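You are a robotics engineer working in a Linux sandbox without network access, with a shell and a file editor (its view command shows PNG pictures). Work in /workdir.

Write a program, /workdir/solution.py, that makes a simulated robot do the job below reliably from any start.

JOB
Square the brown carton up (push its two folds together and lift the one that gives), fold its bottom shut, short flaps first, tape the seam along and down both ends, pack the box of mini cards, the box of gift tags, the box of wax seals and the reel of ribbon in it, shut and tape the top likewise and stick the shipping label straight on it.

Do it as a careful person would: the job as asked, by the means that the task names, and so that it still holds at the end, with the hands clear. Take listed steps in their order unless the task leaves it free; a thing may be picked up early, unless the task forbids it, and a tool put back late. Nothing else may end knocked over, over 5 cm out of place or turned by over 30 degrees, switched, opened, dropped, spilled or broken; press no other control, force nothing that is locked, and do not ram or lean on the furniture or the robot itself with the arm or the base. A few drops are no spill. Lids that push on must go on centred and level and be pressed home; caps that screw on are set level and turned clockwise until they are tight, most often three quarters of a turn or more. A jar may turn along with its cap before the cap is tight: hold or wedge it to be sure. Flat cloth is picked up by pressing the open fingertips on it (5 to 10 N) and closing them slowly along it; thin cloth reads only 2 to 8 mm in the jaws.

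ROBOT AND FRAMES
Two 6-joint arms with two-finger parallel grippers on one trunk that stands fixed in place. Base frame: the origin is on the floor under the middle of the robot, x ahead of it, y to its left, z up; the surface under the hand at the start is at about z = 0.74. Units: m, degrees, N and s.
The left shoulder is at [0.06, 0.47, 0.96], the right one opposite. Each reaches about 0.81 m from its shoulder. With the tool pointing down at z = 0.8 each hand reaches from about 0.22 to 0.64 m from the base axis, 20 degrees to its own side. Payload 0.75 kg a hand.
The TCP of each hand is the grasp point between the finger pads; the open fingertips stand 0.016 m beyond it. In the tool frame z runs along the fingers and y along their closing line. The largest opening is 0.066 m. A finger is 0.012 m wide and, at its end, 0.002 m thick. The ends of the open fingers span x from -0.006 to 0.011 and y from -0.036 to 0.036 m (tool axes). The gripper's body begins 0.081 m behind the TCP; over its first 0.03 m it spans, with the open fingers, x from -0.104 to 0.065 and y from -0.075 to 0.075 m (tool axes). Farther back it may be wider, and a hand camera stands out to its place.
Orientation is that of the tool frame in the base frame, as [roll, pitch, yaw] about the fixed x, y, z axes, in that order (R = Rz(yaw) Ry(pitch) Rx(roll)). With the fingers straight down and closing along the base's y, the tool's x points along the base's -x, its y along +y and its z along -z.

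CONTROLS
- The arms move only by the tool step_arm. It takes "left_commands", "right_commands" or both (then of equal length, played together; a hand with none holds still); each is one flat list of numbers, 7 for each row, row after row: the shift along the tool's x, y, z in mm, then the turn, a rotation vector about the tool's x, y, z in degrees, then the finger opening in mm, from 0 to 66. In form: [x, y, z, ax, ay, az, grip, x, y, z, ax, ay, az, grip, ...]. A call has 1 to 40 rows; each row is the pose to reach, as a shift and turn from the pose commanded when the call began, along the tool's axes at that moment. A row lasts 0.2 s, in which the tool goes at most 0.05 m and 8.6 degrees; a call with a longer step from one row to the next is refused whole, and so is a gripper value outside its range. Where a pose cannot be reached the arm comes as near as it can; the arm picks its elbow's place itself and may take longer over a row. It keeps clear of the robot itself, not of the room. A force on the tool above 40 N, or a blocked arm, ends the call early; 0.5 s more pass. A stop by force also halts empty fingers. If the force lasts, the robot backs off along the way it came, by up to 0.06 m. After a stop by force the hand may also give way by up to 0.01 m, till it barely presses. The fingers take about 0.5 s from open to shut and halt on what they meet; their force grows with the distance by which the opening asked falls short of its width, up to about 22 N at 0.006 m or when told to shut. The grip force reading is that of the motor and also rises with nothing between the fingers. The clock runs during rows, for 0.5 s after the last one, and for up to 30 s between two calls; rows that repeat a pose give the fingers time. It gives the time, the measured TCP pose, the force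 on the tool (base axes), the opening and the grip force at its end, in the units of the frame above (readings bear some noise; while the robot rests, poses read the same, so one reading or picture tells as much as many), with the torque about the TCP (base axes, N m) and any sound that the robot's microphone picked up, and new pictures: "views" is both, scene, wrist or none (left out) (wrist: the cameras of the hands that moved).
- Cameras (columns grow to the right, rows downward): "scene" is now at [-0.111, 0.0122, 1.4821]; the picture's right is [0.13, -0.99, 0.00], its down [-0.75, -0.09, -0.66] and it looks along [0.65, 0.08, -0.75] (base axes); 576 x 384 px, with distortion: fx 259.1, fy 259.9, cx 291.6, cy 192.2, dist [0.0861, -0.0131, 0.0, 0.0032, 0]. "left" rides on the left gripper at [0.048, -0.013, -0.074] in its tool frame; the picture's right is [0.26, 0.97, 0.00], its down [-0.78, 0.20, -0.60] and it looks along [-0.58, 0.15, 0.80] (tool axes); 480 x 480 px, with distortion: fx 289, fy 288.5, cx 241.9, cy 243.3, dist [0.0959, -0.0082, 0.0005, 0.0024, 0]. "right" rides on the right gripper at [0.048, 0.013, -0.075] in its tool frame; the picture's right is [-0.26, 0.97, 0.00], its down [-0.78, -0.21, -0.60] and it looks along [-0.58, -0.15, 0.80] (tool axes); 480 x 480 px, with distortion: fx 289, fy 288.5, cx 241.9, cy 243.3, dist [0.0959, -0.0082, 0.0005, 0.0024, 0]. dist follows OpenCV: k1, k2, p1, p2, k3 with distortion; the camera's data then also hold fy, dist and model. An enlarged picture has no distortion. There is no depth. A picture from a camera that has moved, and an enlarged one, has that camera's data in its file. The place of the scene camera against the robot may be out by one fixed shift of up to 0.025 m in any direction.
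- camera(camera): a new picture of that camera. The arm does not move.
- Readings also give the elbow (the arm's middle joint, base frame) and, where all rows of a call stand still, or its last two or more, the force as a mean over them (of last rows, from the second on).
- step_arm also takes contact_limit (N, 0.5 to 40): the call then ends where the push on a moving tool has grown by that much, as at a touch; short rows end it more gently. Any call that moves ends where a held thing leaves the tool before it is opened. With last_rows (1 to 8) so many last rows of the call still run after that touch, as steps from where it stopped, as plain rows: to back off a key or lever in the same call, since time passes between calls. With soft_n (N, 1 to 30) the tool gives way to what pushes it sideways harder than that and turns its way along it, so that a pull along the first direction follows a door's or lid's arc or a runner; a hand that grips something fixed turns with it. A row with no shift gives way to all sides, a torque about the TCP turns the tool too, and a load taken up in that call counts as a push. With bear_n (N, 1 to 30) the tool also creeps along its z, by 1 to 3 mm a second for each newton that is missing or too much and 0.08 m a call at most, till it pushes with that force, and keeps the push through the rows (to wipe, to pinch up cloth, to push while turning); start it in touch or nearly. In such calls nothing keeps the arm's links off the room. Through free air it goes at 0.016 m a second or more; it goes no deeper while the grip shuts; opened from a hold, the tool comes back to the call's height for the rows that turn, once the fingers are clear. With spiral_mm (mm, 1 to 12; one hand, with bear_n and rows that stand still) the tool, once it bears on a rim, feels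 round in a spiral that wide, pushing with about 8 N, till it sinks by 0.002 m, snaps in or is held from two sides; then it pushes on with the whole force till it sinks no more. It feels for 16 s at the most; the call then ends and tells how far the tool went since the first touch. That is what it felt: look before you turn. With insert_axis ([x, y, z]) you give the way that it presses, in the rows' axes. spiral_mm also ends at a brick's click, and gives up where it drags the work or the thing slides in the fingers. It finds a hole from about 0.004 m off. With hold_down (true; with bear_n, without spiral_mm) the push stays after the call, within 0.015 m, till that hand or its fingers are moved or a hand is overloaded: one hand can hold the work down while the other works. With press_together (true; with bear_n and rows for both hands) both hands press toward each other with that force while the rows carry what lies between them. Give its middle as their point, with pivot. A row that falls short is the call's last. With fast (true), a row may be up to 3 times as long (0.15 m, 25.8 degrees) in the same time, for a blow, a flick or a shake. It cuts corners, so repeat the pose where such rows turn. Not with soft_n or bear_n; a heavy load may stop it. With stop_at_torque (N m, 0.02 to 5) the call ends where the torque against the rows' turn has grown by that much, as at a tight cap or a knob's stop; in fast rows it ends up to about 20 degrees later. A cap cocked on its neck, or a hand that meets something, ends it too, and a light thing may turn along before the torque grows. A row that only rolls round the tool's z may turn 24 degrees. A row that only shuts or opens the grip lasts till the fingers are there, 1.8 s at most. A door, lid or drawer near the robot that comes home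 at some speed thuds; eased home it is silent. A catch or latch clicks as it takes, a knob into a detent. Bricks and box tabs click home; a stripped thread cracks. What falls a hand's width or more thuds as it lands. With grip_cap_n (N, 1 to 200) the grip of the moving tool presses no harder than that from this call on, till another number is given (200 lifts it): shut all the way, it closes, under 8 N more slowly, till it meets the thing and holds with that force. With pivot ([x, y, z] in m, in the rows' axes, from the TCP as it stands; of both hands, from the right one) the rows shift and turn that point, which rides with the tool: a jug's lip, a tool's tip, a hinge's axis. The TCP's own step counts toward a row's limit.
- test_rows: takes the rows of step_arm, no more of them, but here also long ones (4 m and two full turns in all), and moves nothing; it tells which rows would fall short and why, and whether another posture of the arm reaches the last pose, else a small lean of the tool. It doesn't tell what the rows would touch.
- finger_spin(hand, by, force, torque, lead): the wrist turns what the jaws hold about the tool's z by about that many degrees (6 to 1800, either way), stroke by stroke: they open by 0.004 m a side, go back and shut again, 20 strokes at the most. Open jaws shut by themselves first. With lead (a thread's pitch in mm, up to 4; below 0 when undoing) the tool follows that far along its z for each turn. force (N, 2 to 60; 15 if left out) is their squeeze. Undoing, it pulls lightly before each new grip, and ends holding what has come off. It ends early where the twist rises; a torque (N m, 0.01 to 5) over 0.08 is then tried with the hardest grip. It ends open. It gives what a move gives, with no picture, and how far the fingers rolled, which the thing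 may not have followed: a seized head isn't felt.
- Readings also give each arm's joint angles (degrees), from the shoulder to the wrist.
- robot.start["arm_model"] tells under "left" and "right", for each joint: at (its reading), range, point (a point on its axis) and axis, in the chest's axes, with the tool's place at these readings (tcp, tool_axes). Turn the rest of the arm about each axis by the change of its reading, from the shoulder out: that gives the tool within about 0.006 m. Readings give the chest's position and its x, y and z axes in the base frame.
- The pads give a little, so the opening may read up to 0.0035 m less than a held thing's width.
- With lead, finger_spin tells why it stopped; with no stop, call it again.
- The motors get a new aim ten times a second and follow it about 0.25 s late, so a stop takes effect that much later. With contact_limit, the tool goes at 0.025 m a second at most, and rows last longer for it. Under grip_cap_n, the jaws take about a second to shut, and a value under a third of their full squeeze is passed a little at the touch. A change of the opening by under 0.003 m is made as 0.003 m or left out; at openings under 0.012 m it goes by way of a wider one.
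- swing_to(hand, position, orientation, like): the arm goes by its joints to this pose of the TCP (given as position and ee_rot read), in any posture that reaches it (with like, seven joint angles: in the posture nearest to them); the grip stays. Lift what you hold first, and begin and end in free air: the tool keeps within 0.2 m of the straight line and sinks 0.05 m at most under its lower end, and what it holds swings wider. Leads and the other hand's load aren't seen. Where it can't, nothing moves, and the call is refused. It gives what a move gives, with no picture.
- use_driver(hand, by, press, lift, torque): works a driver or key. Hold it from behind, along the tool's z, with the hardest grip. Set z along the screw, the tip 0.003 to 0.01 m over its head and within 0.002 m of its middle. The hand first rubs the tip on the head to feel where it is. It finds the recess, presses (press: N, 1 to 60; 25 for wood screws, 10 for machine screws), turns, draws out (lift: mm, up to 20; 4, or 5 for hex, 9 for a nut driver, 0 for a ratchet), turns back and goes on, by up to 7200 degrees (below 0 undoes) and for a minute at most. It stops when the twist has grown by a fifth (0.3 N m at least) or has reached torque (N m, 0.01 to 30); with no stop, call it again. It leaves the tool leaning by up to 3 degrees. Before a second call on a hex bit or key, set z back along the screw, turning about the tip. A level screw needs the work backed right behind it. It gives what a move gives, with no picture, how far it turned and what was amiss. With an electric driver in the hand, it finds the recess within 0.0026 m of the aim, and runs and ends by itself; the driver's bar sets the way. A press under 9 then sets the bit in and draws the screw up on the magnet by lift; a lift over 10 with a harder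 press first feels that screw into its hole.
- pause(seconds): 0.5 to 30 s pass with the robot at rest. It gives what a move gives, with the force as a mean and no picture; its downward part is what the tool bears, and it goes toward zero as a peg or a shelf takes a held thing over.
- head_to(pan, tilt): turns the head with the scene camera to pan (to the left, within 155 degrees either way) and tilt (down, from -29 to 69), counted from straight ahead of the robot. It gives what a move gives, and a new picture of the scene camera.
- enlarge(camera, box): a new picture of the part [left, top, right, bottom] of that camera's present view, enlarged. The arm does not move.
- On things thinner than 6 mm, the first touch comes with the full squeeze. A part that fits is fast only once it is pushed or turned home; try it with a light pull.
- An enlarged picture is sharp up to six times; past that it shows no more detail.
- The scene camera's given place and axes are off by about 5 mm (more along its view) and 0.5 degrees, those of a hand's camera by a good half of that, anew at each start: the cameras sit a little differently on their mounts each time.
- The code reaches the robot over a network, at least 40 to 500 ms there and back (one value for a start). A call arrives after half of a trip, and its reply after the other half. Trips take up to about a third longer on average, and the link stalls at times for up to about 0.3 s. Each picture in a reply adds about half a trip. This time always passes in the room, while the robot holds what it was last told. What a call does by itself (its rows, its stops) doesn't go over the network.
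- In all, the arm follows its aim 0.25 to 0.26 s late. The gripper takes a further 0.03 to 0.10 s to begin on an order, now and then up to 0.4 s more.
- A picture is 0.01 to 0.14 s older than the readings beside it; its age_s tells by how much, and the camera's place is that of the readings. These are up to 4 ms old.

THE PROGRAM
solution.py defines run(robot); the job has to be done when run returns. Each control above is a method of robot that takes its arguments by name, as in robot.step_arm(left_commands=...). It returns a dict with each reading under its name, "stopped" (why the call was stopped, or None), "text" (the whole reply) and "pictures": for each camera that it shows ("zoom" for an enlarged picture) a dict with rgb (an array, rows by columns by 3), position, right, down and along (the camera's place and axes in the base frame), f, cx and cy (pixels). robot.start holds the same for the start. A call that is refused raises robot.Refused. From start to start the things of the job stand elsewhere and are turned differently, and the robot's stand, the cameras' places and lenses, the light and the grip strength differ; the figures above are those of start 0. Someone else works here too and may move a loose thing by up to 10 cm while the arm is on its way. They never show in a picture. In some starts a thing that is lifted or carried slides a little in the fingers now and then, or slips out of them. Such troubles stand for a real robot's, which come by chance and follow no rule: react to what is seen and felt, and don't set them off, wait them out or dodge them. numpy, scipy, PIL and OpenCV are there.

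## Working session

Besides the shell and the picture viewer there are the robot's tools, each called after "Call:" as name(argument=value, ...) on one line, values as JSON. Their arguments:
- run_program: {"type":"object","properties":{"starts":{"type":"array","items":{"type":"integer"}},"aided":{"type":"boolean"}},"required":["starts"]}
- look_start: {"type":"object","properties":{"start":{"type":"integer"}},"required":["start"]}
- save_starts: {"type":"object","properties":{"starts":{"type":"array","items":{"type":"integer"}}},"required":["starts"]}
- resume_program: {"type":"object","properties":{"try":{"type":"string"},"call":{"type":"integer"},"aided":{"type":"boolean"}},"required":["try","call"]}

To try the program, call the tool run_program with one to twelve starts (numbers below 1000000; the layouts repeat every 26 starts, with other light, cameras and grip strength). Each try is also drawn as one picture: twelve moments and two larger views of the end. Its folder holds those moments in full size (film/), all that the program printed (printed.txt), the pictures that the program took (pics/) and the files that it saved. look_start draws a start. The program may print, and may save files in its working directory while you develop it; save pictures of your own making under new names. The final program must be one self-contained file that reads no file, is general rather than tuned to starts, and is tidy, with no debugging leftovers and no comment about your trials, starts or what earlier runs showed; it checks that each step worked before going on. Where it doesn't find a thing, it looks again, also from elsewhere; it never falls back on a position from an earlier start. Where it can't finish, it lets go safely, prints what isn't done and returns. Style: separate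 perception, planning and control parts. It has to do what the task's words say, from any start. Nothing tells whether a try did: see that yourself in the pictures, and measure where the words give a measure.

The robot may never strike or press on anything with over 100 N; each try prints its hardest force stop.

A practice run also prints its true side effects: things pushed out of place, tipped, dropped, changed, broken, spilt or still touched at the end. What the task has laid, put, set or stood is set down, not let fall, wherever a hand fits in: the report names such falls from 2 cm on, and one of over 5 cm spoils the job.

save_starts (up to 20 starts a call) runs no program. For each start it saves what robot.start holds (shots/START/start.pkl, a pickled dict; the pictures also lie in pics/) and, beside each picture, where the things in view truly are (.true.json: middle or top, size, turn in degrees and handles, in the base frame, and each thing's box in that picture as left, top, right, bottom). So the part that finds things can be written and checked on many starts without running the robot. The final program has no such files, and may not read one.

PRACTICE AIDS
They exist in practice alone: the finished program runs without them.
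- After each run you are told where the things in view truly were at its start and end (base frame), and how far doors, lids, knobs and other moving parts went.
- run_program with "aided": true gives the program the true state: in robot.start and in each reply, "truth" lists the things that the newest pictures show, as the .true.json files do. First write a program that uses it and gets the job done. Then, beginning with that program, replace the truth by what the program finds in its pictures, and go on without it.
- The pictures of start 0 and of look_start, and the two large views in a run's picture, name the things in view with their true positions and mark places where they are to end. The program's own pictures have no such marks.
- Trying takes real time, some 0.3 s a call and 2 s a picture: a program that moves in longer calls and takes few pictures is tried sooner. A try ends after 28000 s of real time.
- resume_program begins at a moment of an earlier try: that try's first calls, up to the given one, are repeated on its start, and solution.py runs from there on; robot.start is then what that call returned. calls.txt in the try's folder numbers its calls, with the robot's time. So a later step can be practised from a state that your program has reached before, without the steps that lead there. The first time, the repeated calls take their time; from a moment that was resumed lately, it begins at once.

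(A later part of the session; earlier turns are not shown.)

```bash
cd /workdir && cat dev/job.py
```

```text
class Job:
    def __init__(self, rig):
        self.rig, self.eyes, self.gun_home = rig, Eyes(rig), None

    def park(self, *sides):
        for s in sides or SIDES:
            if norm(self.rig.goal(s).p - parked(s).p) > 0.01:
                self.rig.swing(s, parked(s))

    def locate_flat(self):
        self.park()
        place = find_flat(self.eyes.scene())
        if place is None:
            raise Trouble('the flat carton is not to be seen')
        view = self.eyes.close_up(vec(*place[:2], TABLE), 0.2)
        return fit_flat(view, place)[0], view

    def calibrate(self):
        """Learns the errors of joints and cameras from pictures of the flat carton."""
        rig = self.rig
        for _ in range(3):
            rig.calibration = Calibration()
            place, view = self.locate_flat()
            sights = [('scene', view, None, sight_flat(view, place))]
            for side in SIDES:
                for pose in calibration_poses(side, vec(*place[:2], TABLE)):
                    with contextlib.suppress(Refusal):
                        rig.swing(side, pose)
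                        rig.call('pause', seconds=0.5)
                        view = self.eyes.hand(side)
                        sights.append((side, view, rig.joints(side), sight_flat(view, place)))
                self.park(side)
            if norm((self.locate_flat()[0] - place) * (1, 1, 0.003)) < 0.003:
                _, miss = rig.calibration.fit([s for s in sights if s[3] is not None], place)
                print('calibration', miss, [s[3] is not None for s in sights], rig.calibration.zero, rig.calibration.mount)
                if miss < 0.002:
                    for side in SIDES:
                        rig.swing(side, parked(side))
                    return
        raise Trouble('the cameras and arms could not be calibrated')

    def see_lying(self, front, corner):
        """The front wall's frame and the corner's angle of the lying carton, which is about as given."""
        view = self.eyes.close_up(front.p + 0.06 * Z, 0.19)
        fits = [fit_faces([view], lambda x: lying_carton(*x).faces(), (*front.p[:2], yaw_of(front), guess), (0.015, 0.015, 5, 12))
                for guess in (corner, corner - 12, corner + 12)]
        x, share = max(fits, key=lambda fit: fit[1])
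        note(self, 'lying', x, share)
        if share < 0.55:
            raise Trouble('the carton does not lie as it should')
        return level(x[0], x[1], TABLE, x[2]), x[3]

    def span(self):
        return norm(self.rig.tip('right') - self.rig.tip('left'))

    def lift_fold(self, front, lift):
        """Pushes the two folds together and lifts the one that gives. Tells whether the carton has opened."""
        rig = self.rig
        rig.go({'left': stop_pose(front, 0.004, 0.016, 73), 'right': fold_pose(front, 0, -0.012, 0.012)}, grip=50)
        rig.settle(*SIDES)
        rig.go({'left': stop_pose(front, 0.004, -0.004, 73), 'right': [fold_pose(front, 0, push, lift) for push in (-0.012, -0.003)]}, speed=0.04)
        rig.show('near', ['right'])
        rig.settle('right', within=0.0012)
        rig.show('near', ['right'])
        rig.go({'right': [fold_pose(front, 0, 0.007, lift), fold_pose(front, 0, 0.016, lift + 0.004)]}, speed=0.03)
        rig.show('pushed', ['right'])
        rig.go({'right': fold_pose(front, 7, 0.017)}, speed=0.04)
        flat = self.span()
        for push in (0.022, 0.027, 0.032, 0.036, 0.04):
            rig.go({'right': fold_pose(front, 7, push)}, speed=0.04)
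            print('   ', push, mm(self.span() - flat), rig.force('right'))
            if self.span() < flat - 0.0025 or norm(rig.force('right')) > 32:
                break
        rig.go({'right': fold_pose(front, 15, 0.04 if self.span() < flat - 0.0025 else push)}, speed=0.05)
        print('   ', mm(self.span() - flat), rig.force('right'))
        if self.span() < flat - 0.009:
            return True
        rig.go({'right': [fold_pose(front, 1, 0.014), fold_pose(front, 0, -0.015, 0.004)]}, speed=0.06)
        return False

    def bend_creases(self, front):
        """Swings the walls past square, and holds them there for so long that they stay square."""
        rig = self.rig
        rig.go({'right': [lift_pose(front, a) for a in (46, 54, 62)]}, speed=0.08)
        rig.show('62', ['right']); print(rig.force('right')); rig.look(front.p, 0.2, '62')
        rig.go({'left': stop_pose(front, -0.002, 0, 38)})
        rig.go({'right': [lift_pose(front, a) for a in range(70, 121, 10)]}, speed=0.08)
        rig.show('120', ['right']); print(rig.force('right'))
        rig.go({'left': [stop_pose(front, 0.05, 0.03, 38), stop_pose(front, 0.11, 0.15, 38)]})
        front, angle = self.see_lying(front, 122)[0], 136.0
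        for _ in range(3):
            rig.go({'right': lift_pose(front, angle)}, speed=0.05)
            rig.show('135', ['right']); print(rig.force('right'))
            front, corner = self.see_lying(front, 132)
            if corner > WIDEST - 1:
                break
            angle += 1 + WIDEST - corner
        rig.call('pause', seconds=5)
        rig.go({'right': [lift_pose(front, a) for a in np.linspace(angle, 70, 7)] + [lift_pose(front, 45, 0.22)]}, speed=0.12)
        return self.see_lying(front, 89)

    def square(self, place):
        rig, front = self.rig, front_of(place)
        rig.swing('left', stop_pose(front, 0.02, 0.12, 73), *(stop_pose(front, 0, 0, pitch) for pitch in (73, 60, 48, 36)))
        rig.swing('right', fold_pose(front, 0, -0.02, 0.12), *(lift_pose(front, a) for a in range(0, 151, 15)))
        for lift in (0, 0.0015, -0.001, 0.001, 0.002, 0):
            if self.lift_fold(front, lift):
                return self.bend_creases(self.see_lying(front, 36)[0])
            front = self.see_lying(front, 3)[0]
        raise Trouble('the fold does not rise')

    def see_standing(self, flaps, spread=10):
        """Fits the standing carton, with its upper flaps at about these angles."""
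        view = self.eyes.close_up(self.rim.p - 0.02 * Z, 0.17)
        start = (*self.rim.p[:2], yaw_of(self.rim), 90, *flaps)
        x, share = fit_faces([view], lambda x: standing_carton(self.upright, *x).faces(), start, (0.015, 0.015, 6, 5) + (spread,) * 4,
                             (0.03, 0.02, 0.012, 0.007, 0.004))
        note(self, 'standing', x, share)
        if share < 0.4:
            raise Trouble('the carton does not stand as it should')
        self.rim, self.corner, self.flaps = self.rim_at(x), x[3], x[4:]
        return share

    def rim_at(self, place):
        return level(place[0], place[1], TABLE + DEEP + (CARD if self.upright else 0.0705), place[2])

    def stand_up(self, front, corner):
        """Takes the carton by a flap and stands it upside down on the site."""
        rig, start = self.rig, lying_carton(*front.p[:2], yaw_of(front), corner).pose
        start = start.shifted(SHORT / 2 * cos(corner) * start.R[:, 0])
        poses = standing_up(start, SITE)
        way = [flap_pinch(pose, 0, 14 - 1.4 * i) for i, pose in enumerate(poses)]
        before = [flap_pinch(start, 0.06, 22).shifted(0.08 * Z), flap_pinch(start, 0.05, 20)]
        rig.go({'right': rig.goal('right').shifted(0.08 * Z)})
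        self.park('right')
        rig.swing('left', *before, *way)
        rig.go({'left': before[1]}, grip=45)
        rig.settle('left')
        rig.go({'left': way[0]}, speed=0.08)
        rig.jaws('left', 0)
        rig.show('pinch', ['left'])
        rig.go({'left': way[1:]}, speed=0.1)
        rig.settle('left')
        rig.go({'left': way[-1].shifted(-0.041 * Z)}, speed=0.04)
        rig.jaws('left', 30)
        rig.go({'left': [flap_pinch(poses[-1], back, 0).shifted(-0.04 * Z) for back in (0.04, 0.11)]})
        self.upright = False
        self.rim = self.rim_at(SITE)
        self.park('left')
        self.see_standing((0, 0, 0, 0), 4)

    def fold_short_flaps(self, start=0):
        """Pushes both short flaps in at once, then creases each between the jaws until it stays down."""
        rig = self.rig
        for s in SIDES:
            rig.swing(s, short_flap_pose(self.rim, s, start, 0.14, 0.06), *(short_flap_pose(self.rim, s, a) for a in (start, 45, 90)))
        rig.go({s: short_flap_pose(self.rim, s, start, gap=0.025) for s in SIDES}, grip=0)
        rig.settle(*SIDES)
        rig.go({s: [short_flap_pose(self.rim, s, a) for a in np.linspace(start, 88, 7)] for s in SIDES}, speed=0.05)
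        rig.show('short')
        rig.go({s: [short_flap_pose(self.rim, s, a) for a in (70, 40)] + [short_flap_pose(self.rim, s, 0, 0.13, 0.05)] for s in SIDES}, speed=0.1)
        self.park()
        self.see_standing((self.flaps[0], 48, self.flaps[2], 48))
        for s in SIDES:
            self.crease(s)

    def crease(self, side):
        rig = self.rig
        rig.swing(side, pliers_pose(self.rim, side, 0.1))
        rig.go({side: pliers_pose(self.rim, side, 0.06)}, grip=46)
        rig.settle(side)
        rig.go({side: pliers_pose(self.rim, side, -0.036)}, speed=0.05)
        rig.show('pliers', [side])
        for opening in (25, 15, 15, 46):
            rig.jaws(side, opening)
        rig.go({side: pliers_pose(self.rim, side, 0.1)}, speed=0.1)
        self.park(side)
        self.flaps[SHORT_FLAP[side]] = 92
        self.see_standing(self.flaps)

    def fold_long_flaps(self, start=0):
        """Pushes both long flaps down, and leaves the left hand holding them across the seam."""
        rig, rim = self.rig, self.rim
        steps = {'left': ((0.014, 0.052), (0.034, 0.046), (0.044, 0.036), (0.048, 0.02), (0.048, 0.0)),
                 'right': ((0.012, 0.052), (0.03, 0.046), (0.039, 0.034), (0.04, 0.016), (0.038, -0.002))}
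        out = -0.06 * sin(-start) - 0.02
        for s in SIDES:
            rig.swing(s, long_flap_pose(rim, s, out - 0.03, 0.14), *(long_flap_pose(rim, s, *step) for step in steps[s]))
        rig.go({s: long_flap_pose(rim, s, out, 0.052 * cos(start)) for s in SIDES}, grip=0)
        rig.settle(*SIDES)
        rig.go({s: [long_flap_pose(rim, s, *step) for step in steps[s]] for s in SIDES}, speed=0.05)
        self.see_standing((85, 92, 85, 92), 8)
        if norm(self.rim.p - rim.p) > 0.005:
            rim = self.rim
            rig.go({s: [long_flap_pose(rim, s, *step) for step in steps[s][2:]] for s in SIDES}, speed=0.05)
        rig.go({'left': [long_flap_pose(rim, 'left', 0.045, 0.03), long_flap_pose(rim, 'left', 0.03, 0.065)]}, speed=0.1)
        rig.go({'left': hold_pose(rim, 0.045, 0.018, 0.052)}, grip=66)
        rig.settle('left')
        rig.go({'left': [hold_pose(rim, 0.045, *step) for step in ((0.012, 0.036), (0.002, 0.018), (-0.002, -0.028))]}, speed=0.05)
        rig.show('hold')
        rig.go({'right': [long_flap_pose(rim, 'right', 0.04, 0.025), long_flap_pose(rim, 'right', -0.06, 0.1)]}, speed=0.1)
        self.park('right')
        self.see_standing((90, 92, 90, 92), 3)

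    def see_gun(self, near=None):
        score, gun = find_gun(self.eyes.scene(), near)
        score, gun = find_gun(self.eyes.close_up(gun.p, 0.2), gun.p)
        print('gun', round(float(score), 2), f3(gun.p[:2]), round(yaw_of(gun), 1))
        return gun

    def see_grip(self):
        hand = self.rig.pose('right')
        score, grip = fit_held_gun(self.eyes.close_up(hand.p - 0.09 * Z, 0.17), hand)
        print('grip', score, grip)
        self.grip = grip_on_gun(*grip)
        return grip[0]

    def take_gun(self):
        """Picks the gun up, and tilts the hand until the gun has swung to the angle that suits taping."""
        rig = self.rig
        gun = self.see_gun()
        if self.gun_home is None or norm(gun.p - self.gun_home.p) > 0.03:
            self.gun_home = gun
        way = [gun_lifted(gun, rise, 80 - 0.35 * rise) for rise in range(0, 71, 10)]
        rig.swing('right', way[0].shifted(0.15 * Z), *way)
        rig.go({'right': way[0].shifted(0.05 * Z)}, grip=44)
        rig.settle('right')
        again = find_gun(self.eyes.close_up(gun.p, 0.2), gun.p); print('again', round(float(again[0]), 2), mm(again[1].p - gun.p))
        rig.go({'right': way[0]}, speed=0.05)
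        rig.jaws('right', 0)
        rig.go({'right': way[1:] + [way[-1].shifted(0.1 * Z)]}, speed=0.1)
        pitch = 27
        for _ in range(4):
            rig.go({'right': gun_shown(pitch)}, spin=25)
            angle = self.see_grip()
            if angle > 39:
                break
            pitch -= 43 - angle
        rig.go({'right': gun_shown(90 - angle)}, spin=25)
        self.see_grip()

    def put_gun(self):
        """Stands the gun on its nose where that lay, and lets it swing down between the fingers."""
        rig = self.rig
        rig.go({'right': [gun_shown(pitch) for pitch in (60, 100, 62)]}, spin=30)
        angle = self.see_grip()
        top = np.clip(angle + 50, 25, 75)
        way = [gun_lifted(self.gun_home, top * t, 78 + (top - angle - 78) * t, self.grip @ PINCH) for t in np.linspace(1, 0, 15)]
        rig.go({'right': [way[0].shifted(0.1 * Z), way[0].shifted(0.02 * Z)]}, spin=25)
        rig.settle('right')
        gun_note(rig, 'over')
        rig.go({'right': [pose.shifted(-0.002 * Z) for pose in way]}, speed=0.08, spin=25)
        rig.jaws('right', 44)
        rig.go({'right': way[-1].shifted(0.12 * Z)}, speed=0.12)
        self.park('right')

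    def roller_to(self, *places, **options):
        self.rig.go({'right': [gun_pose(self.rim, *place) @ self.grip for place in places]}, **options)

    def roller(self):
        """Where the roller's axle is read to be, from the middle of the carton's upper face."""
        return self.rim.inv() @ (self.rig.pose('right') @ self.grip.inv() @ ROLLER) - CARD * Z

    def tape_near_end(self):
        """Sticks the tape to the near wall and rolls it up over the edge."""
        rig, set_square = self.rig, (5, 0, 88.5 - self.corner)
        self.roller_to((0, 0.05, 3, -0.11), (-0.15, 0.05, 3, -0.06), (-0.145, 0.02, *set_square), (-0.14, -0.052, *set_square))
        rig.settle('right')
        self.roller_to((-0.068, -0.052, *set_square), speed=0.04)
        tape_note(self, 'in')
        self.roller_to((-0.068, -0.012, *set_square), speed=0.02)
        for up in (0.008, 0.014, 0.02, 0.026):
            self.roller_to((-0.088, up), speed=0.02)
            if self.roller()[2] > 0.015:
                break
        self.roller_to((-0.088, -0.01, 3, -0.007, 0, -0.5), (-0.05, -0.01, 3, -0.007, 0, -0.5), speed=0.025)
        tape_note(self, 'top')

    def tape_along(self):
        rig, rim = self.rig, self.rim
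        rig.go({'left': [hold_pose(rim, 0.045, 0, 0.02), hold_pose(rim, 0.03, 0.06, 0.03, -70), hold_pose(rim, 0, 0.055, 0.02, -75)]}, speed=0.08)
        rig.go({'left': hold_pose(rim, 0, 0.055, -0.03, -75)}, speed=0.05)
        self.roller_to((0.1, -0.01, 3, -0.007, 0, -0.5), speed=0.03)
        tape_note(self, 'end')

    def tape_far_end(self):
        rig, turn = self.rig, 92.5 - self.corner
        self.roller_to((0.104, -0.008), (0.104, 0.016), speed=0.03)
        self.roller_to((0.11, 0.018, 20), (0.118, 0.018, 45), (0.128, 0.014, 70, 0, turn), (0.126, -0.018, 70, 0, turn), speed=0.04, spin=20)
        self.roller_to((0.094, -0.018, 70, 0, turn), speed=0.025)
        tape_note(self, 'in')
        self.roller_to((0.094, -0.036, 70, 0, turn), speed=0.02)
        tape_note(self, 'down')
        self.roller_to((0.1, -0.042, 45, 0, turn), (0.1, -0.048, 28, 0, turn), speed=0.03, spin=18)
        tape_note(self, 'tilt')
        self.roller_to((0.145, -0.048, 25, 0, turn), (0.16, 0.08, 3), speed=0.06, spin=20)

    def tape(self):
        self.take_gun()
        self.tape_near_end()
        self.tape_along()
        self.tape_far_end()
        self.rig.go({'left': hold_pose(self.rim, 0, 0.07, 0.08, -75)})
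        self.park('left')
        self.put_gun()
        peek(self.rig, self)
        self.see_standing((90, 92, 90, 92), 3)


    def turn_over(self):
        """Takes the carton between the hands by its short walls, turns it over and sets it down."""
        rig = self.rig
        poses = turning_over(vec(*self.rim.p[:2], yaw_of(self.rim)), PACKING_SITE)
        ways = {s: [turning_pose(pose, s, -0.012) for pose in poses] for s in SIDES}
        for s in SIDES:
            rig.swing(s, turning_pose(poses[0], s, 0.04).shifted(0.1 * Z), *ways[s])
            rig.go({s: turning_pose(poses[0], s, 0.015)}, grip=66 * (s == 'right'))
        rig.settle(*SIDES)
        rig.go({s: ways[s][0] for s in SIDES}, speed=0.03)
        rig.go({s: ways[s][1:-1] for s in SIDES}, speed=0.07, spin=25)
        rig.go({s: ways[s][-1] for s in SIDES}, speed=0.04)
        rig.go({s: turning_pose(poses[-1], s, 0.02) for s in SIDES}, speed=0.04)
        rig.go({s: turning_pose(poses[-1], s, 0.04).shifted(0.15 * Z) for s in SIDES})
        self.park()
        self.upright = True
        self.rim = self.rim_at(PACKING_SITE)
        self.see_standing((0, 0, 0, 0), 4)

    def spread_flaps(self):
        """Bends the top flaps outward, two at a time, to make room for a hand."""
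        rig = self.rig
        for long, angle in ((False, 80), (True, 118)):
            ways = {s: [spread_pose(self.rim, s, long, a) for a in np.linspace(0, angle, 8)] for s in SIDES}
            starts = {s: spread_pose(self.rim, s, long, 0, 0.022) for s in SIDES}
            for s in SIDES:
                rig.swing(s, raised(s, ways[s][3], 0.98), starts[s], *ways[s])
            rig.go({s: [starts[s].shifted(0.06 * Z), starts[s].shifted(0.035 * Z)] for s in SIDES}, grip=0)
            rig.settle(*SIDES)
            rig.go({s: [starts[s]] + ways[s] for s in SIDES}, speed=0.05)
            rig.go({s: [ways[s][5], ways[s][3], raised(s, ways[s][3], 0.98)] for s in SIDES}, speed=0.1)
            self.park()
            self.see_standing((-55 * long, -35) * 2)

    def see_label(self):
        score, label = find_label(self.eyes.scene())
        score, label = find_label(self.eyes.close_up(label.p, 0.12), label.p)
        print('label', round(float(score), 2), f3(label.p[:2]), round(yaw_of(label), 1))
        return label

    def see_goods(self):
        """Finds the goods that are not packed yet, and the bare table between them."""
        self.bare = bare_table(self.eyes.scene())
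        found = dict.fromkeys(self.goods, (0, None))
        for y in (0.17, -0.2):
            missing = [name for name in found if found[name][0] < 0.7]
            view = self.eyes.close_up(vec(0.45, y, TABLE), 0.28) if missing else None
            found.update({name: max(found[name], find_good(view, name), key=lambda f: f[0]) for name in missing})
        print(f'#{self.rig.n} goods', [(round(float(score), 2), f3(top.p[:2]), round(yaw_of(top))) for score, top in found.values()])
        for name, (score, top) in found.items():
            if score < 0.45:
                raise Trouble('the %s is not to be seen' % name)
            self.goods[name] = top

    def obstacles(self, name):
        return [DECK] + self.tools + [good_block(other, top) for other, top in self.goods.items() if other != name]

    def take_good(self, name, side, hold):
        """Tells whether the good was where it had been seen, and is in the hand now."""
        rig, top = self.rig, self.goods[name]
        pose = top @ grasp(*hold)
        rig.swing(side, raised(side, backed(pose, 0.07)), pose)
        rig.go({side: backed(pose, 0.07)}, grip=66)
        rig.settle(side)
        score, seen = find_good(self.eyes.hand(side), name, near=top.p)
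        turn = wrap(yaw_of(seen) - yaw_of(top), 180)
        print(f'#{rig.n} hand', name, side, hold, round(float(score), 2), mm(seen.p - top.p), round(turn, 1))
        if score > 0.3 and norm(seen.p - top.p) < 0.015 and abs(turn) < 10:
            pose = level(*seen.p, yaw_of(top) + turn) @ grasp(*hold)
            rig.go({side: backed(pose, 0.028)}, speed=0.1)
            rig.settle(side)
            rig.go({side: pose}, speed=0.05)
            rig.jaws(side, 0)
            print('   width', rig.width(side))
            if abs(rig.width(side) + 0.002 - GOODS[name][0][1]) > 0.005:
                rig.jaws(side, 66)
        rig.go({side: [backed(pose, 0.06), raised(side, backed(pose, 0.06))]}, speed=0.12)
        return rig.grip[side] == 0

    def set_down(self, side, pose, height):
        """Lowers what the hand holds from a height to its place, and lets go."""
        rig, over = self.rig, raised(side, pose, height)
        rig.swing(side, raised(side, pose), over, pose)
        rig.go({side: over}, speed=0.1)
        rig.settle(side)
        rig.go({side: pose}, speed=0.06)
        rig.jaws(side, 1000 * rig.width(side) + 9)
        rig.go({side: [backed(pose, 0.03), over, raised(side, pose)]}, speed=0.1)

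    def drag(self, ways):
        """Presses the shut fingertips on something and takes it along."""
        rig = self.rig
        for s, way in ways.items():
            rig.swing(s, raised(s, way[0]), *way)
        rig.go({s: way[0].shifted(0.02 * Z) for s, way in ways.items()}, grip=0)
        rig.settle(*ways)
        rig.go({s: [pose.shifted(-0.009 * Z) for pose in way] for s, way in ways.items()}, speed=0.05)
        rig.show('dragged', ways)
        rig.go({s: [way[-1].shifted(0.03 * Z), raised(s, way[-1])] for s, way in ways.items()}, speed=0.12)

    def shift_good(self, name, carton, room):
        """Makes the next move that brings a good out of a room and within easy reach. Tells whether there was one."""
        errand = Errand(name, self.goods[name], self.obstacles(name) + carton, room, self.bare).plan()
        if errand:
            kind, (side, *move) = errand
            print(f'#{self.rig.n}', kind, name, side, f3((move[1] if kind == 'carry' else move[0][-1]).p))
            if kind == 'drag':
                self.drag({side: move[0]})
            elif self.take_good(name, side, move[0]):
                self.set_down(side, move[1].shifted(0.001 * Z), 0.81)
            self.park()
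        return bool(errand)

    def make_room(self):
        """Moves goods out of the way, and slides the flat carton to where both hands can work on it. Returns that place."""
        self.goods, stuck = dict.fromkeys(GOODS), set()
        self.tools = tool_blocks(self.see_gun(), self.see_label())
        for _ in range(16):
            place = self.locate_flat()[0]
            self.see_goods()
            way, in_way = plan_squaring(place, self.goods, self.tools)
            print(f'#{self.rig.n} flat', f3(place), '->', f3(way[-1]), in_way)
            awkward = [name for name, top in self.goods.items() if name not in stuck and not packing_grasp(name, top, [DECK] + self.tools)]
            for name in sorted(in_way, key=lambda name: -self.goods[name].p[1]) + awkward:
                if self.shift_good(name, [flat_block(place)], working_room(way)):
                    break
                stuck.add(name)
            else:
                if len(way) == 1:
                    return place
                self.drag(plan_slide(way))
        raise Trouble('no room could be made for the carton')

    def pack(self):
        for name in GOODS:
            for _ in range(6):
                self.see_goods()
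                choice = packing_grasp(name, self.goods[name], self.obstacles(name), self.rim)
                if choice is None:
                    carton = open_carton_blocks(self.rim)
                    if not self.shift_good(name, carton, carton):
                        raise Trouble('the %s is out of reach' % name)
                elif self.take_good(name, *choice):
                    self.set_down(choice[0], packing_pose(self.rim, name, choice[0], choice[1][1]), 0.9)
                    del self.goods[name]
                    break
                self.park()
            else:
                raise Trouble('the %s could not be taken' % name)
            self.park()
            self.see_standing(self.flaps)
        goods_note(self)

    def stick_label(self):
        rig, label = self.rig, self.see_label()
        self.see_standing((90, 92, 90, 92), 3)
        rim = self.rim
        way = [label_pinch(label, -0.15, 0.13).toward(label_pose(rim, 0.05, 0.12), t) for t in np.linspace(0, 1, 7)]
        rig.swing('right', label_pinch(label, -0.12, 0.12), label_pinch(label, -0.03, 0), *way, label_pose(rim, 0.03, 0))
        rig.go({'right': label_pinch(label, -0.08, 0.012)}, grip=24)
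        rig.settle('right')
        rig.go({'right': label_pinch(label, -0.03, -0.003)}, speed=0.05)
        rig.jaws('right', 0)
        rig.go({'right': [label_pinch(label, -0.07, 0.01), label_pinch(label, -0.13, 0.04)]}, speed=0.04)
        rig.go({'right': way + [label_pose(rim, 0.014, 0.07)]}, speed=0.12)
        rig.settle('right')
        label_note(self, 'hover')
        rig.swing('left', dab_pose(rim, -0.07, 0.1), dab_pose(rim, 0.04, 0))
        rig.go({'left': dab_pose(rim, -0.06, 0.03)}, grip=36)
        rig.settle('left')
        rig.go({'right': [label_pose(rim, *step) for step in ((0.014, 0.045), (0.022, 0.032), (0.027, 0.018))]}, speed=0.04)
        self.dab(-0.04)
        rig.go({'right': label_pose(rim, 0.03, 0.006)}, speed=0.05)
        rig.go({'left': [dab_pose(rim, -0.01, 0.018), dab_pose(rim, -0.01, -0.008)]}, speed=0.05)
        rig.jaws('right', 8)
        rig.go({'right': label_pose(rim, 0.07, 0.01)}, speed=0.03)
        rig.go({'right': label_pose(rim, 0.13, 0.08), 'left': dab_pose(rim, -0.01, 0.018)}, speed=0.1)
        self.park('right')
        self.dab(*np.linspace(-0.04, 0.04, 5))
        rig.jaws('left', 4)
        self.dab(*np.linspace(0.04, -0.04, 5))
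        rig.go({'left': dab_pose(rim, -0.06, 0.1)})
        self.park()
        label_note(self, 'end')

    def dab(self, *places):
        self.rig.go({'left': [dab_pose(self.rim, along, up) for along in places for up in (0.012, -0.009, -0.009, 0.012)]}, speed=0.06)

    def steps(self):
        return [('calibrate', self.calibrate),
                ('square', lambda: self.stand_up(*self.square(self.make_room()))),
                ('short', self.fold_short_flaps), ('long', self.fold_long_flaps), ('tape', self.tape), ('turn', self.turn_over),
                ('spread', self.spread_flaps), ('pack', self.pack), ('short2', lambda: self.fold_short_flaps(-30)),
                ('long2', lambda: self.fold_long_flaps(-52)), ('tape2', self.tape), ('label', self.stick_label)]
```

```bash
cd /workdir && cat dev/plan.py
```

```text
HAND_CAMERA = {s: Pose(vec(0.048, 0.013 * SIGN[s], -0.074), tool_axes(vec(-0.58, -0.15 * SIGN[s], 0.8), x=vec(-0.26 * SIGN[s], 0.97, 0)))
               for s in SIDES}


def parked(side):
    return Pose(vec(0.25, -0.42 * SIGN[side], 1.1), pointing(90, 15 * SIGN[side]))


def toward(side, point):
    """The azimuth from an arm's shoulder to a point."""
    return bearing(point - SHOULDER[side])


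def camera_on(side, point, R, distance):
    """The hand's pose, turned as R, from which its camera looks at a point."""
    return Pose(point - R @ (HAND_CAMERA[side] @ (distance * Z)), R)


def calibration_poses(side, middle, count=8):
    """Poses that look at the flat carton with the wrist's joints as different as can be."""
    options = []
    distance = np.clip(norm(middle - SHOULDER[side]) - 0.38, 0.33, 0.44)
    for pitch, turn, roll in itertools.product((30, 50, 70, 90, 108), range(-60, 61, 20), range(-150, 151, 30)):
        pose = camera_on(side, middle, pointing(pitch, toward(side, middle) + turn, roll), distance)
        q = solve(side, pose)
        if (pose.R @ HAND_CAMERA[side].R)[2, 2] < -0.64 and pose.p[2] > 0.92 and pose.p[0] > 0.25 and abs(q[3]) < 100 \
                and q[4] > 15 and slack(side, pose) > 20:
            options.append((q[3:] * (1, 2, 0.6), pose))
    chosen = options[:1]
    while len(chosen) < min(count, len(options)):
        chosen.append(max(options, key=lambda o: min(norm(o[0] - c[0]) for c in chosen)))
    return [pose for _, pose in sorted(chosen, key=lambda c: c[0][2])]


SITE, PACKING_SITE = vec(0.355, -0.04, -50.0), vec(0.352, 0.0, -50.0)


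def stop_pose(front, back, lift, pitch):
    """The left fingertips, by their lower edge, at the near fold of the lying carton; front is the frame of its front wall."""
    R = pointing(pitch, yaw_of(front))
    return tip_at(front @ vec(-LONG / 2 - 0.012 - back, 0, lift) - TIP_HALF * R[:, 0], R)


def fold_pose(front, rise, push, lift=0.0):
    """The right fingertips, by their upper edge, on the far fold of the flat carton, which is raised about its near fold."""
    R = pointing(66, yaw_of(front) + 180)
    edge = -LONG / 2 * X + rot(Y, -rise) @ vec(LONG + SHORT + 0.002 - push, 0, 0.008 + lift)
    return tip_at(front @ edge + TIP_HALF * R[:, 0], R)


def lift_pose(front, angle, radius=0.126):
    """The right fingertips, by their upper edge, on the wall that rises, or pressing its fold toward its foot."""
    R = pointing(66, yaw_of(front) + 180)
    return tip_at(front @ vec(LONG / 2 + radius * cos(angle), 0, CARD + radius * sin(angle)) + TIP_HALF * R[:, 0], R)


def flap_pinch(carton, back, bend):
    """The left hand on the back bottom flap, which it bends outward."""
    hinge = carton @ Pose(vec(-0.015, -SHORT / 2 - CARD / 2, -DEEP / 2), rot(X, -bend))
    R = tool_axes(vec(sin(32), 0, cos(32)), x=Z)
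    return hinge @ Pose(-0.057 * Z - back * R[:, 2], R)


def standing_up(start, site):
    """The carton's poses from lying to hanging upside down a little above the site."""
    end = Pose(vec(*site[:2], TABLE + DEEP / 2 + FLAP), rot(Z, site[2]) @ rot(X, 180))
    poses = []
    for t in np.linspace(0, 1, 11):
        pose = Pose(start.p + t * (end.p - start.p), rot(Z, t * wrap(site[2] - yaw_of(start))) @ start.R @ rot(X, -90 * t))
        pose.p[2] = TABLE + 0.073 * cos(90 * t) + 0.1205 * sin(90 * t) + 0.04 * min(1, 4 * t)
        poses.append(pose)
    return poses


def short_flap_pose(rim, side, angle, radius=0.052, gap=0.004):
    """A fingertip on the outside of a short flap; rim is the frame of the carton's upper rim, with x along the seam."""
    inward = -SIGN[side] * X
    point = -inward * LONG / 2 + (radius * cos(angle) + gap * sin(angle) - 0.009) * Z + (radius * sin(angle) - gap * cos(angle)) * inward
    return rim @ tip_at(point, pointing(32, 90 + 90 * SIGN[side]))


def pliers_pose(rim, side, up):
    """The open jaws over a short wall and its flap."""
    options = [rim @ tip_at(vec(SIGN[side] * (LONG / 2 - 0.008), -0.012 * way, up - CARD), tool_axes(vec(0, -way * sin(3), -cos(3)), x=way * Y))
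               for way in (1, -1)]
    return min(options, key=lambda pose: abs(solve(side, pose)[5]))


def long_flap_pose(rim, side, inward, up, along=0.0):
    """A fingertip on the outside of a long flap, so far inward of and above its hinge."""
    pitch, turn = (35, 25) if side == 'left' else (35, 0)
    return rim @ tip_at(vec(along, -SIGN[side] * (SHORT / 2 - inward), up), pointing(pitch, SIGN[side] * 90 + turn))


def gun_pose(rim, along, up, lean=3.0, across=0.0, turn=0.0, cant=0.0):
    """The tape gun with its roller's axle at this place over the seam, and its handle leaning ahead."""
    x = -(cos(lean) * Z + sin(lean) * X)
    R = rot(Z, turn) @ rot(X, cant) @ np.column_stack([x, np.cross(Y, x), Y])
    return rim @ Pose(vec(along, across, up + CARD) - R @ ROLLER, R)


def hold_pose(rim, along, across, up, turn=-62):
    """The left fingertips on the shut long flaps."""
    return rim @ tip_at(vec(along, across, up + CARD + 0.005), pointing(33, turn))


PINCH = 0.01 * Z


def gun_lifted(gun, rise, pitch, held=vec(-0.076, HANDLE[1], -0.005)):
    """The hand on a point of the lying gun's handle, when that is raised about the gun's nose by so many degrees."""
    raised = Pose(np.zeros(3)).turned(Y, rise, vec(ROLLER[0], HANDLE[1], -0.025))
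    return gun @ Pose(raised @ held, pointing(pitch, 0)) @ Pose(-PINCH)


def gun_shown(pitch):
    """The hand that shows the hanging gun to the scene camera."""
    return Pose(vec(0.42, -0.32, 1.14), pointing(pitch, 55))


AXLE = 0.012 * Z


def turning_over(start, site):
    """The carton's poses from standing upside down to standing upright on the site, turned about a line through its short walls."""
    aside = vec(0.375, -0.01, -82)
    steps = [(start, 0, 0.1085), (start, 0, 0.135), (aside, 0, 0.14)] \
        + [(aside, angle, np.interp(angle, (0, 40, 100, 180), (0.14, 0.155, 0.145, 0.095))) for angle in range(10, 181, 10)] \
        + [(site, 180, 0.09), (site, 180, 0.064)]
    return [Pose(vec(*place[:2], TABLE + height), rot(Z, place[2]) @ rot(X, 180 - angle)) @ Pose(-AXLE) for place, angle, height in steps]


def turning_pose(carton, side, gap):
    """The left fingertip as a pivot on one short wall, or both right fingertips on the other, turning with the carton."""
    point = carton @ (AXLE + SIGN[side] * (LONG / 2 + CARD + gap) * X)
    if side == 'left':
        R = pointing(44, yaw_of(carton) - 36)
        return tip_at(point + TIP_HALF * R[:, 0], R)
    lean = 40 * carton.R[2, 2]
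    return tip_at(point + TIP_HALF * abs(sin(lean)) * carton.R[:, 0], carton.R @ tool_axes(vec(-cos(lean), 0, -sin(lean)), x=-Z))


def spread_pose(rim, side, long, angle, gap=0.005, radius=0.05):
    """A fingertip on the inside of a short or long flap that leans outward by angle."""
    out = SIGN[side] * (-Y if long else X)
    point = out * (SHORT if long else LONG) / 2 + rot(np.cross(Z, out), angle) @ (radius * Z - gap * out)
    pitch, turn = {'left': ((68, 0), (62, -20)), 'right': ((68, 180), (62, 90))}[side][long]
    return rim @ tip_at(point, pointing(pitch, turn))


def block(pose, length, width, height):
    """An obstacle that stands on the table under a pose."""
    return level(*pose.p[:2], TABLE, yaw_of(pose)), vec(length / 2, width / 2, height)


DECK = block(Pose(np.zeros(3)), 0.4, 2, 0.095)


def good_block(name, top):
    return block(top, *GOODS[name][0] * ((0.9, 0.9, 1) if name == REEL else 1))


def tool_blocks(gun, label):
    """The tape gun and the label's feeder."""
    return [block(gun @ Pose(HANDLE), 0.134, 0.024, 0.046), block(gun @ Pose(0.067 * X), 0.174, 0.125, 0.058),
            block(label @ Pose(0.021 * X), 0.142, 0.12, 0.076)]


def open_carton_blocks(rim):
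    return [block(rim, LONG + 0.09, SHORT, 0.165), block(rim, LONG, SHORT + 0.13, 0.15)]


def outline(pose, half):
    """Points round the foot of a block."""
    t, one = np.linspace(-1, 1, 13), np.ones(13)
    return pose @ (np.column_stack([np.r_[t, t, one, -one], np.r_[one, -one, t, t], np.zeros(52)]) * half)


def gaps(points, blocks):
    """The distance from each point to the nearest block."""
    return np.min([norm(np.maximum(np.abs(pose.inv() @ points) - half, 0)) for pose, half in blocks], 0)


def clearance(pose, blocks):
    """How far an open hand is from the blocks, taking its fingers, rail and cameras as balls."""
    balls = np.array([(0.0025 - 0.007 * t, s * (0.034 + 0.012 * t), 0.013 - 0.09 * t, 0.003 + 0.015 * t)
                      for t in np.linspace(0, 1, 8) for s in (1, -1)] + [(0.004, y, -0.095, 0.022) for y in np.linspace(-0.058, 0.058, 5)]
                     + [(-0.087, 0, -0.115, 0.026), (0.052, 0, -0.08, 0.018)])
    return (gaps(pose @ balls[:, :3], blocks) - balls[:, 3]).min()


def comfort(side, *poses):
    """Slack, in which a straight wrist counts as a limit too."""
    return min(slack(side, *poses), min(solve(side, pose)[4] for pose in poses) - 3)


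def backed(pose, distance):
    return pose @ Pose(-distance * Z)


def raised(side, pose, height=0.97):
    """The pose high above this one, drawn toward the shoulder as far as reach asks."""
    pose = pose.shifted((height - pose.p[2]) * Z)
    reach = reach_of(side, pose)
    return pose.shifted(min(np.sqrt(0.58 ** 2 - reach[2] ** 2) - norm(reach[:2]), 0) * heading(bearing(reach)))


def grasp(turn, lean, cant=0):
    """The hand on a good, in the frame of the middle of the good's top."""
    return level(0, 0, -0.018, turn) @ tip_at(0.01 * sin(lean) * X, pointing(90 - lean, 0) @ rot(X, cant))


def grasps(name, top, blocks, leans):
    """The hands and holds that can take a good, the easiest first."""
    options = []
    for side, turn, lean, cant in itertools.product(SIDES, range(0, 360, 30 if name == REEL else 180), leans, (0, -9, 9)):
        pose = top @ grasp(turn, lean, cant)
        spare = STRETCH - max(norm(reach_of(side, backed(pose, back))) for back in (0, 0.07))
        room = min(clearance(backed(pose, back), blocks) for back in (0, 0.04)) if spare > 0.012 else 0
        if room > 0.005:
            cost = abs(lean - 2) / 10 + abs(cant) / 4 + 3 * ramp(spare, 0.04, 0.012) + 3 * ramp(room, 0.02, 0.005)
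            options.append((cost + abs(solve(side, pose)[5]) / 200, side, (turn, lean, cant)))
    return ((side, hold) for _, side, hold in sorted(options) if at_ease(side, top @ grasp(*hold)))


def at_ease(side, pose):
    return comfort(side, backed(pose, 0.07), pose) > 12


PACKING = dict(zip(GOODS, (  # place along and across the seam, height of what it lies on, the hand's lean along the seam and its most tilt
    (-0.024, 0, 0.006, 0, 2), (0.0395, 0, 0.005, 10, 2), (-0.002, 0.032, 0.039, 5, 20), (-0.002, -0.033, 0.039, 5, 20))))


def packing_leans(name):
    return range(-10, PACKING[name][4] + 14, 6)


def packing_pose(rim, name, side, lean):
    """The hand that sets a good, which it holds with this lean, down in the carton."""
    along, across, floor, slant, tilt = PACKING[name]
    size, options = GOODS[name][0], []
    for way in [np.sign(across)] if across else (1, -1):
        hand = Pose(np.zeros(3), rot(Y, -slant) @ pointing(90 - np.clip(lean - 5, 2, tilt), 90 * way))
        good = hand @ grasp(0, lean).inv()
        corners = good @ (np.array(list(itertools.product((-0.5, 0.5), (-0.5, 0.5), (-1, 0)))) * size)
        middle = corners.mean(0)
        options.append(rim @ hand.shifted(vec(along - middle[0], across - middle[1], floor - DEEP - CARD - corners[:, 2].min())))
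    return max(options, key=lambda pose: slack(side, pose))


def packing_grasp(name, top, blocks, rim=level(*PACKING_SITE[:2], 0, PACKING_SITE[2])):
    """The hand and hold for a good that also suit the carton's inside, or None."""
    return next(grasps(name, top, blocks + open_carton_blocks(rim), packing_leans(name)), None)


def pressing(side, points):
    """The shut fingertips along these points, as steep as reach allows; or None."""
    for pitch in range(77, 34, -3):
        R = pointing(pitch, toward(side, points[0]))
        way = [tip_at(point - TIP_HALF * R[:, 0], R) for point in points]
        if max(norm(reach_of(side, pose)) for pose in way) < 0.575:
            return way
    return None


class Errand:
    """Plans how a good gets out of a room and to a place from which it can be packed."""

    def __init__(self, name, top, blocks, room, bare):
        self.name, self.top, self.blocks, self.room, self.bare = name, top, blocks, room, bare
        self.holds = list(grasps(name, top, blocks, range(2, 45, 6)))

    def foot(self, top):
        return outline(*good_block(self.name, top))

    def outside(self, top):
        return gaps(self.foot(top), self.room).min() > 0.018

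    def packable(self, top):
        return self.outside(top) and packing_grasp(self.name, top, [b for b in self.blocks if b[1][2] > 0.02]) is not None

    def graspable(self, top):
        return not self.holds and next(grasps(self.name, top, self.blocks, range(2, 27, 6)), None) is not None

    def carry(self, wanted):
        """A hand, its hold and its pose for setting the good down on a wanted place; or None."""
        spots = []
        for x, y, turn in itertools.product(np.arange(0.25, 0.61, 0.015), np.arange(-0.3, 0.5, 0.015), range(-90, 90, 30)) if self.holds else ():
            spot = level(x, y, self.top.p[2], turn)
            if self.bare(self.foot(spot)).min() > 0.008 and self.outside(spot):
                near = gaps(self.foot(spot), self.blocks).min()
                spots += [(0.5 * ramp(near, 0.035, 0.012) + norm(spot.p[:2] - (0.28, 0.42)), spot)] * int(near > 0.012)
        for _, spot in sorted(spots, key=lambda spot: spot[0])[:400]:
            ends = [(side, hold, spot.turned(Z, turn) @ grasp(*hold)) for side, hold in self.holds[:24] for turn in (0, 180)]
            end = next(((side, hold, pose) for side, hold, pose in ends if norm(reach_of(side, pose)) < 0.58 and abs(solve(side, pose)[5]) < 110
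                        and clearance(pose, self.blocks) > 0.005 and at_ease(side, pose)), None)
            if end and wanted(spot):
                return end
        return None

    def drag(self, wanted):
        """A hand and its way for dragging the good by its top to a wanted place; or None."""
        for length, azimuth, side in itertools.product((0.04, 0.07, 0.1, 0.14, 0.19), range(0, 360, 15), SIDES):
            tops = [self.top.shifted(d * heading(azimuth)) for d in np.linspace(0, length, 6)]
            way = pressing(side, [top.p for top in tops]) if cos(azimuth - toward(side, self.top.p)) < 0.3 else None
            if way and min(gaps(self.foot(top), self.blocks).min() for top in tops[1:]) > 0.005 and tops[-1].p[0] < 0.63 \
                    and self.bare(tops[-1].p[None]) + (length < 0.1) > 0.02 and min(clearance(pose, self.blocks) for pose in way) > -0.01 \
                    and wanted(tops[-1]) and wanted(tops[-2]):
                return side, way
        return None

    def plan(self):
        """The kind of the next move and its particulars, or None."""
        ways = [('carry', self.packable), ('drag', self.packable), ('drag', self.graspable)]
        if not self.outside(self.top):
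            ways += [('carry', self.outside), ('drag', self.outside)]
        return next(((kind, move) for kind, wanted in ways for move in [getattr(self, kind)(wanted)] if move), None)


def front_of(place):
    """The frame of the flat carton's front wall."""
    return level(place[0], place[1], TABLE, place[2]) @ Pose(-SHORT / 2 * X)


def flat_block(place):
    return block(front_of(place) @ Pose(SHORT / 2 * X), LONG + SHORT + 0.005, DEEP + 2 * FLAP + 0.005, 0.012)


def working_room(way):
    """What has to be clear of goods to slide the flat carton along a way, square it at its end, and turn it over on the site."""
    front = front_of(way[-1])
    return [flat_block(place) for place in way] + [block(front @ Pose(-0.12 * X), 0.045, 0.25, 0.1),
                                                   block(front @ Pose(-0.14 * X), 0.08, 0.11, 0.1), block(front @ Pose(vec(-0.18, -0.01, 0)), 0.16, 0.06, 0.1),
                                                   block(level(0.375, -0.01, 0, 0), 0.26, 0.24, 0.1)]


def plan_squaring(place, goods, tools):
    """The way of the flat carton to a place that suits squaring, and the goods that have to go first."""
    best, span, options = vec(0.415, -0.06, -88), vec(0.04, 0.08, 20), []
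    feet = {name: outline(*good_block(name, top)) for name, top in goods.items()}
    for end in [place] + [best + span * step for step in itertools.product((-1, 0, 1), np.linspace(-1, 1, 7), np.linspace(-1, 1, 5))]:
        front, stay = front_of(end), end is place
        margin, off = 0.003 if stay else 0.012, (end - best) / span
        hands = {'left': [stop_pose(front, 0, 0, 73)], 'right': [fold_pose(front, 0, -0.015), lift_pose(front, 140)]}
        if np.abs(off).max() > 1.25 or clearance(hands['right'][0], tools) < margin or min(slack(s, *hands[s]) for s in SIDES) < 12:
            continue
        move = vec(*(end - place)[:2], wrap(end[2] - place[2]))
        for bulge in [vec(0, 0, 0)] if stay else itertools.product((0, 0.04), (0, 0.04, 0.08), [0]):
            way = [end] if stay else [place + t * move + sin(180 * t) * vec(*bulge) for t in np.linspace(0, 1, 9)]
            edges = np.concatenate([outline(*flat_block(step)) for step in way[2:] or way])
            tight = ramp(min(gaps(edges, tools).min(), edges[:, 0].min() - 0.19), margin, -0.01)
            room = working_room(way)
            moved = [name for name, foot in feet.items() if gaps(foot, room).min() < margin]
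            effort = 0.0 if stay else 0.4 + 2 * norm(move[:2]) + abs(move[2]) / 200 + 3 * norm(bulge)
            options.append((effort + 20 * tight + sum(0.6 + 3 * ramp(goods[name].p[1], 0.1, 0) for name in moved) + 0.15 * off @ off, way, moved))
    if not options:
        raise Trouble('there is no room to square the carton')
    return min(options, key=lambda option: option[0])[1:]


def plan_slide(way):
    """The ways of both hands, pressing on the flat carton, for as much of its way as one stroke can do."""
    way = [place for place in way if abs(place[2] - way[0][2]) < 55]
    middle = (way[0][2] + way[-1][2]) / 2
    return {s: pressing(s, [vec(*place[:2], TABLE + 0.0115) - SIGN[s] * 0.1 * heading(90 + place[2] - middle) for place in way]) for s in SIDES}


def label_pinch(label, along, up):
    """The right hand, with one finger over the other, at the label on its feeder."""
    return label @ tip_at(vec(along, 0, up), pointing(22, 0, 90))


LABEL_PLACE = -0.034


def label_pose(rim, along, up):
    """The right hand that lays the label on the nearer long flap."""
    return rim @ tip_at(vec(along, LABEL_PLACE, up + CARD), pointing(25, 180, 90))


def dab_pose(rim, along, up):
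    """The left fingertips on the label."""
    return rim @ tip_at(vec(along, LABEL_PLACE, up + CARD + 0.003), pointing(60, -10))
```

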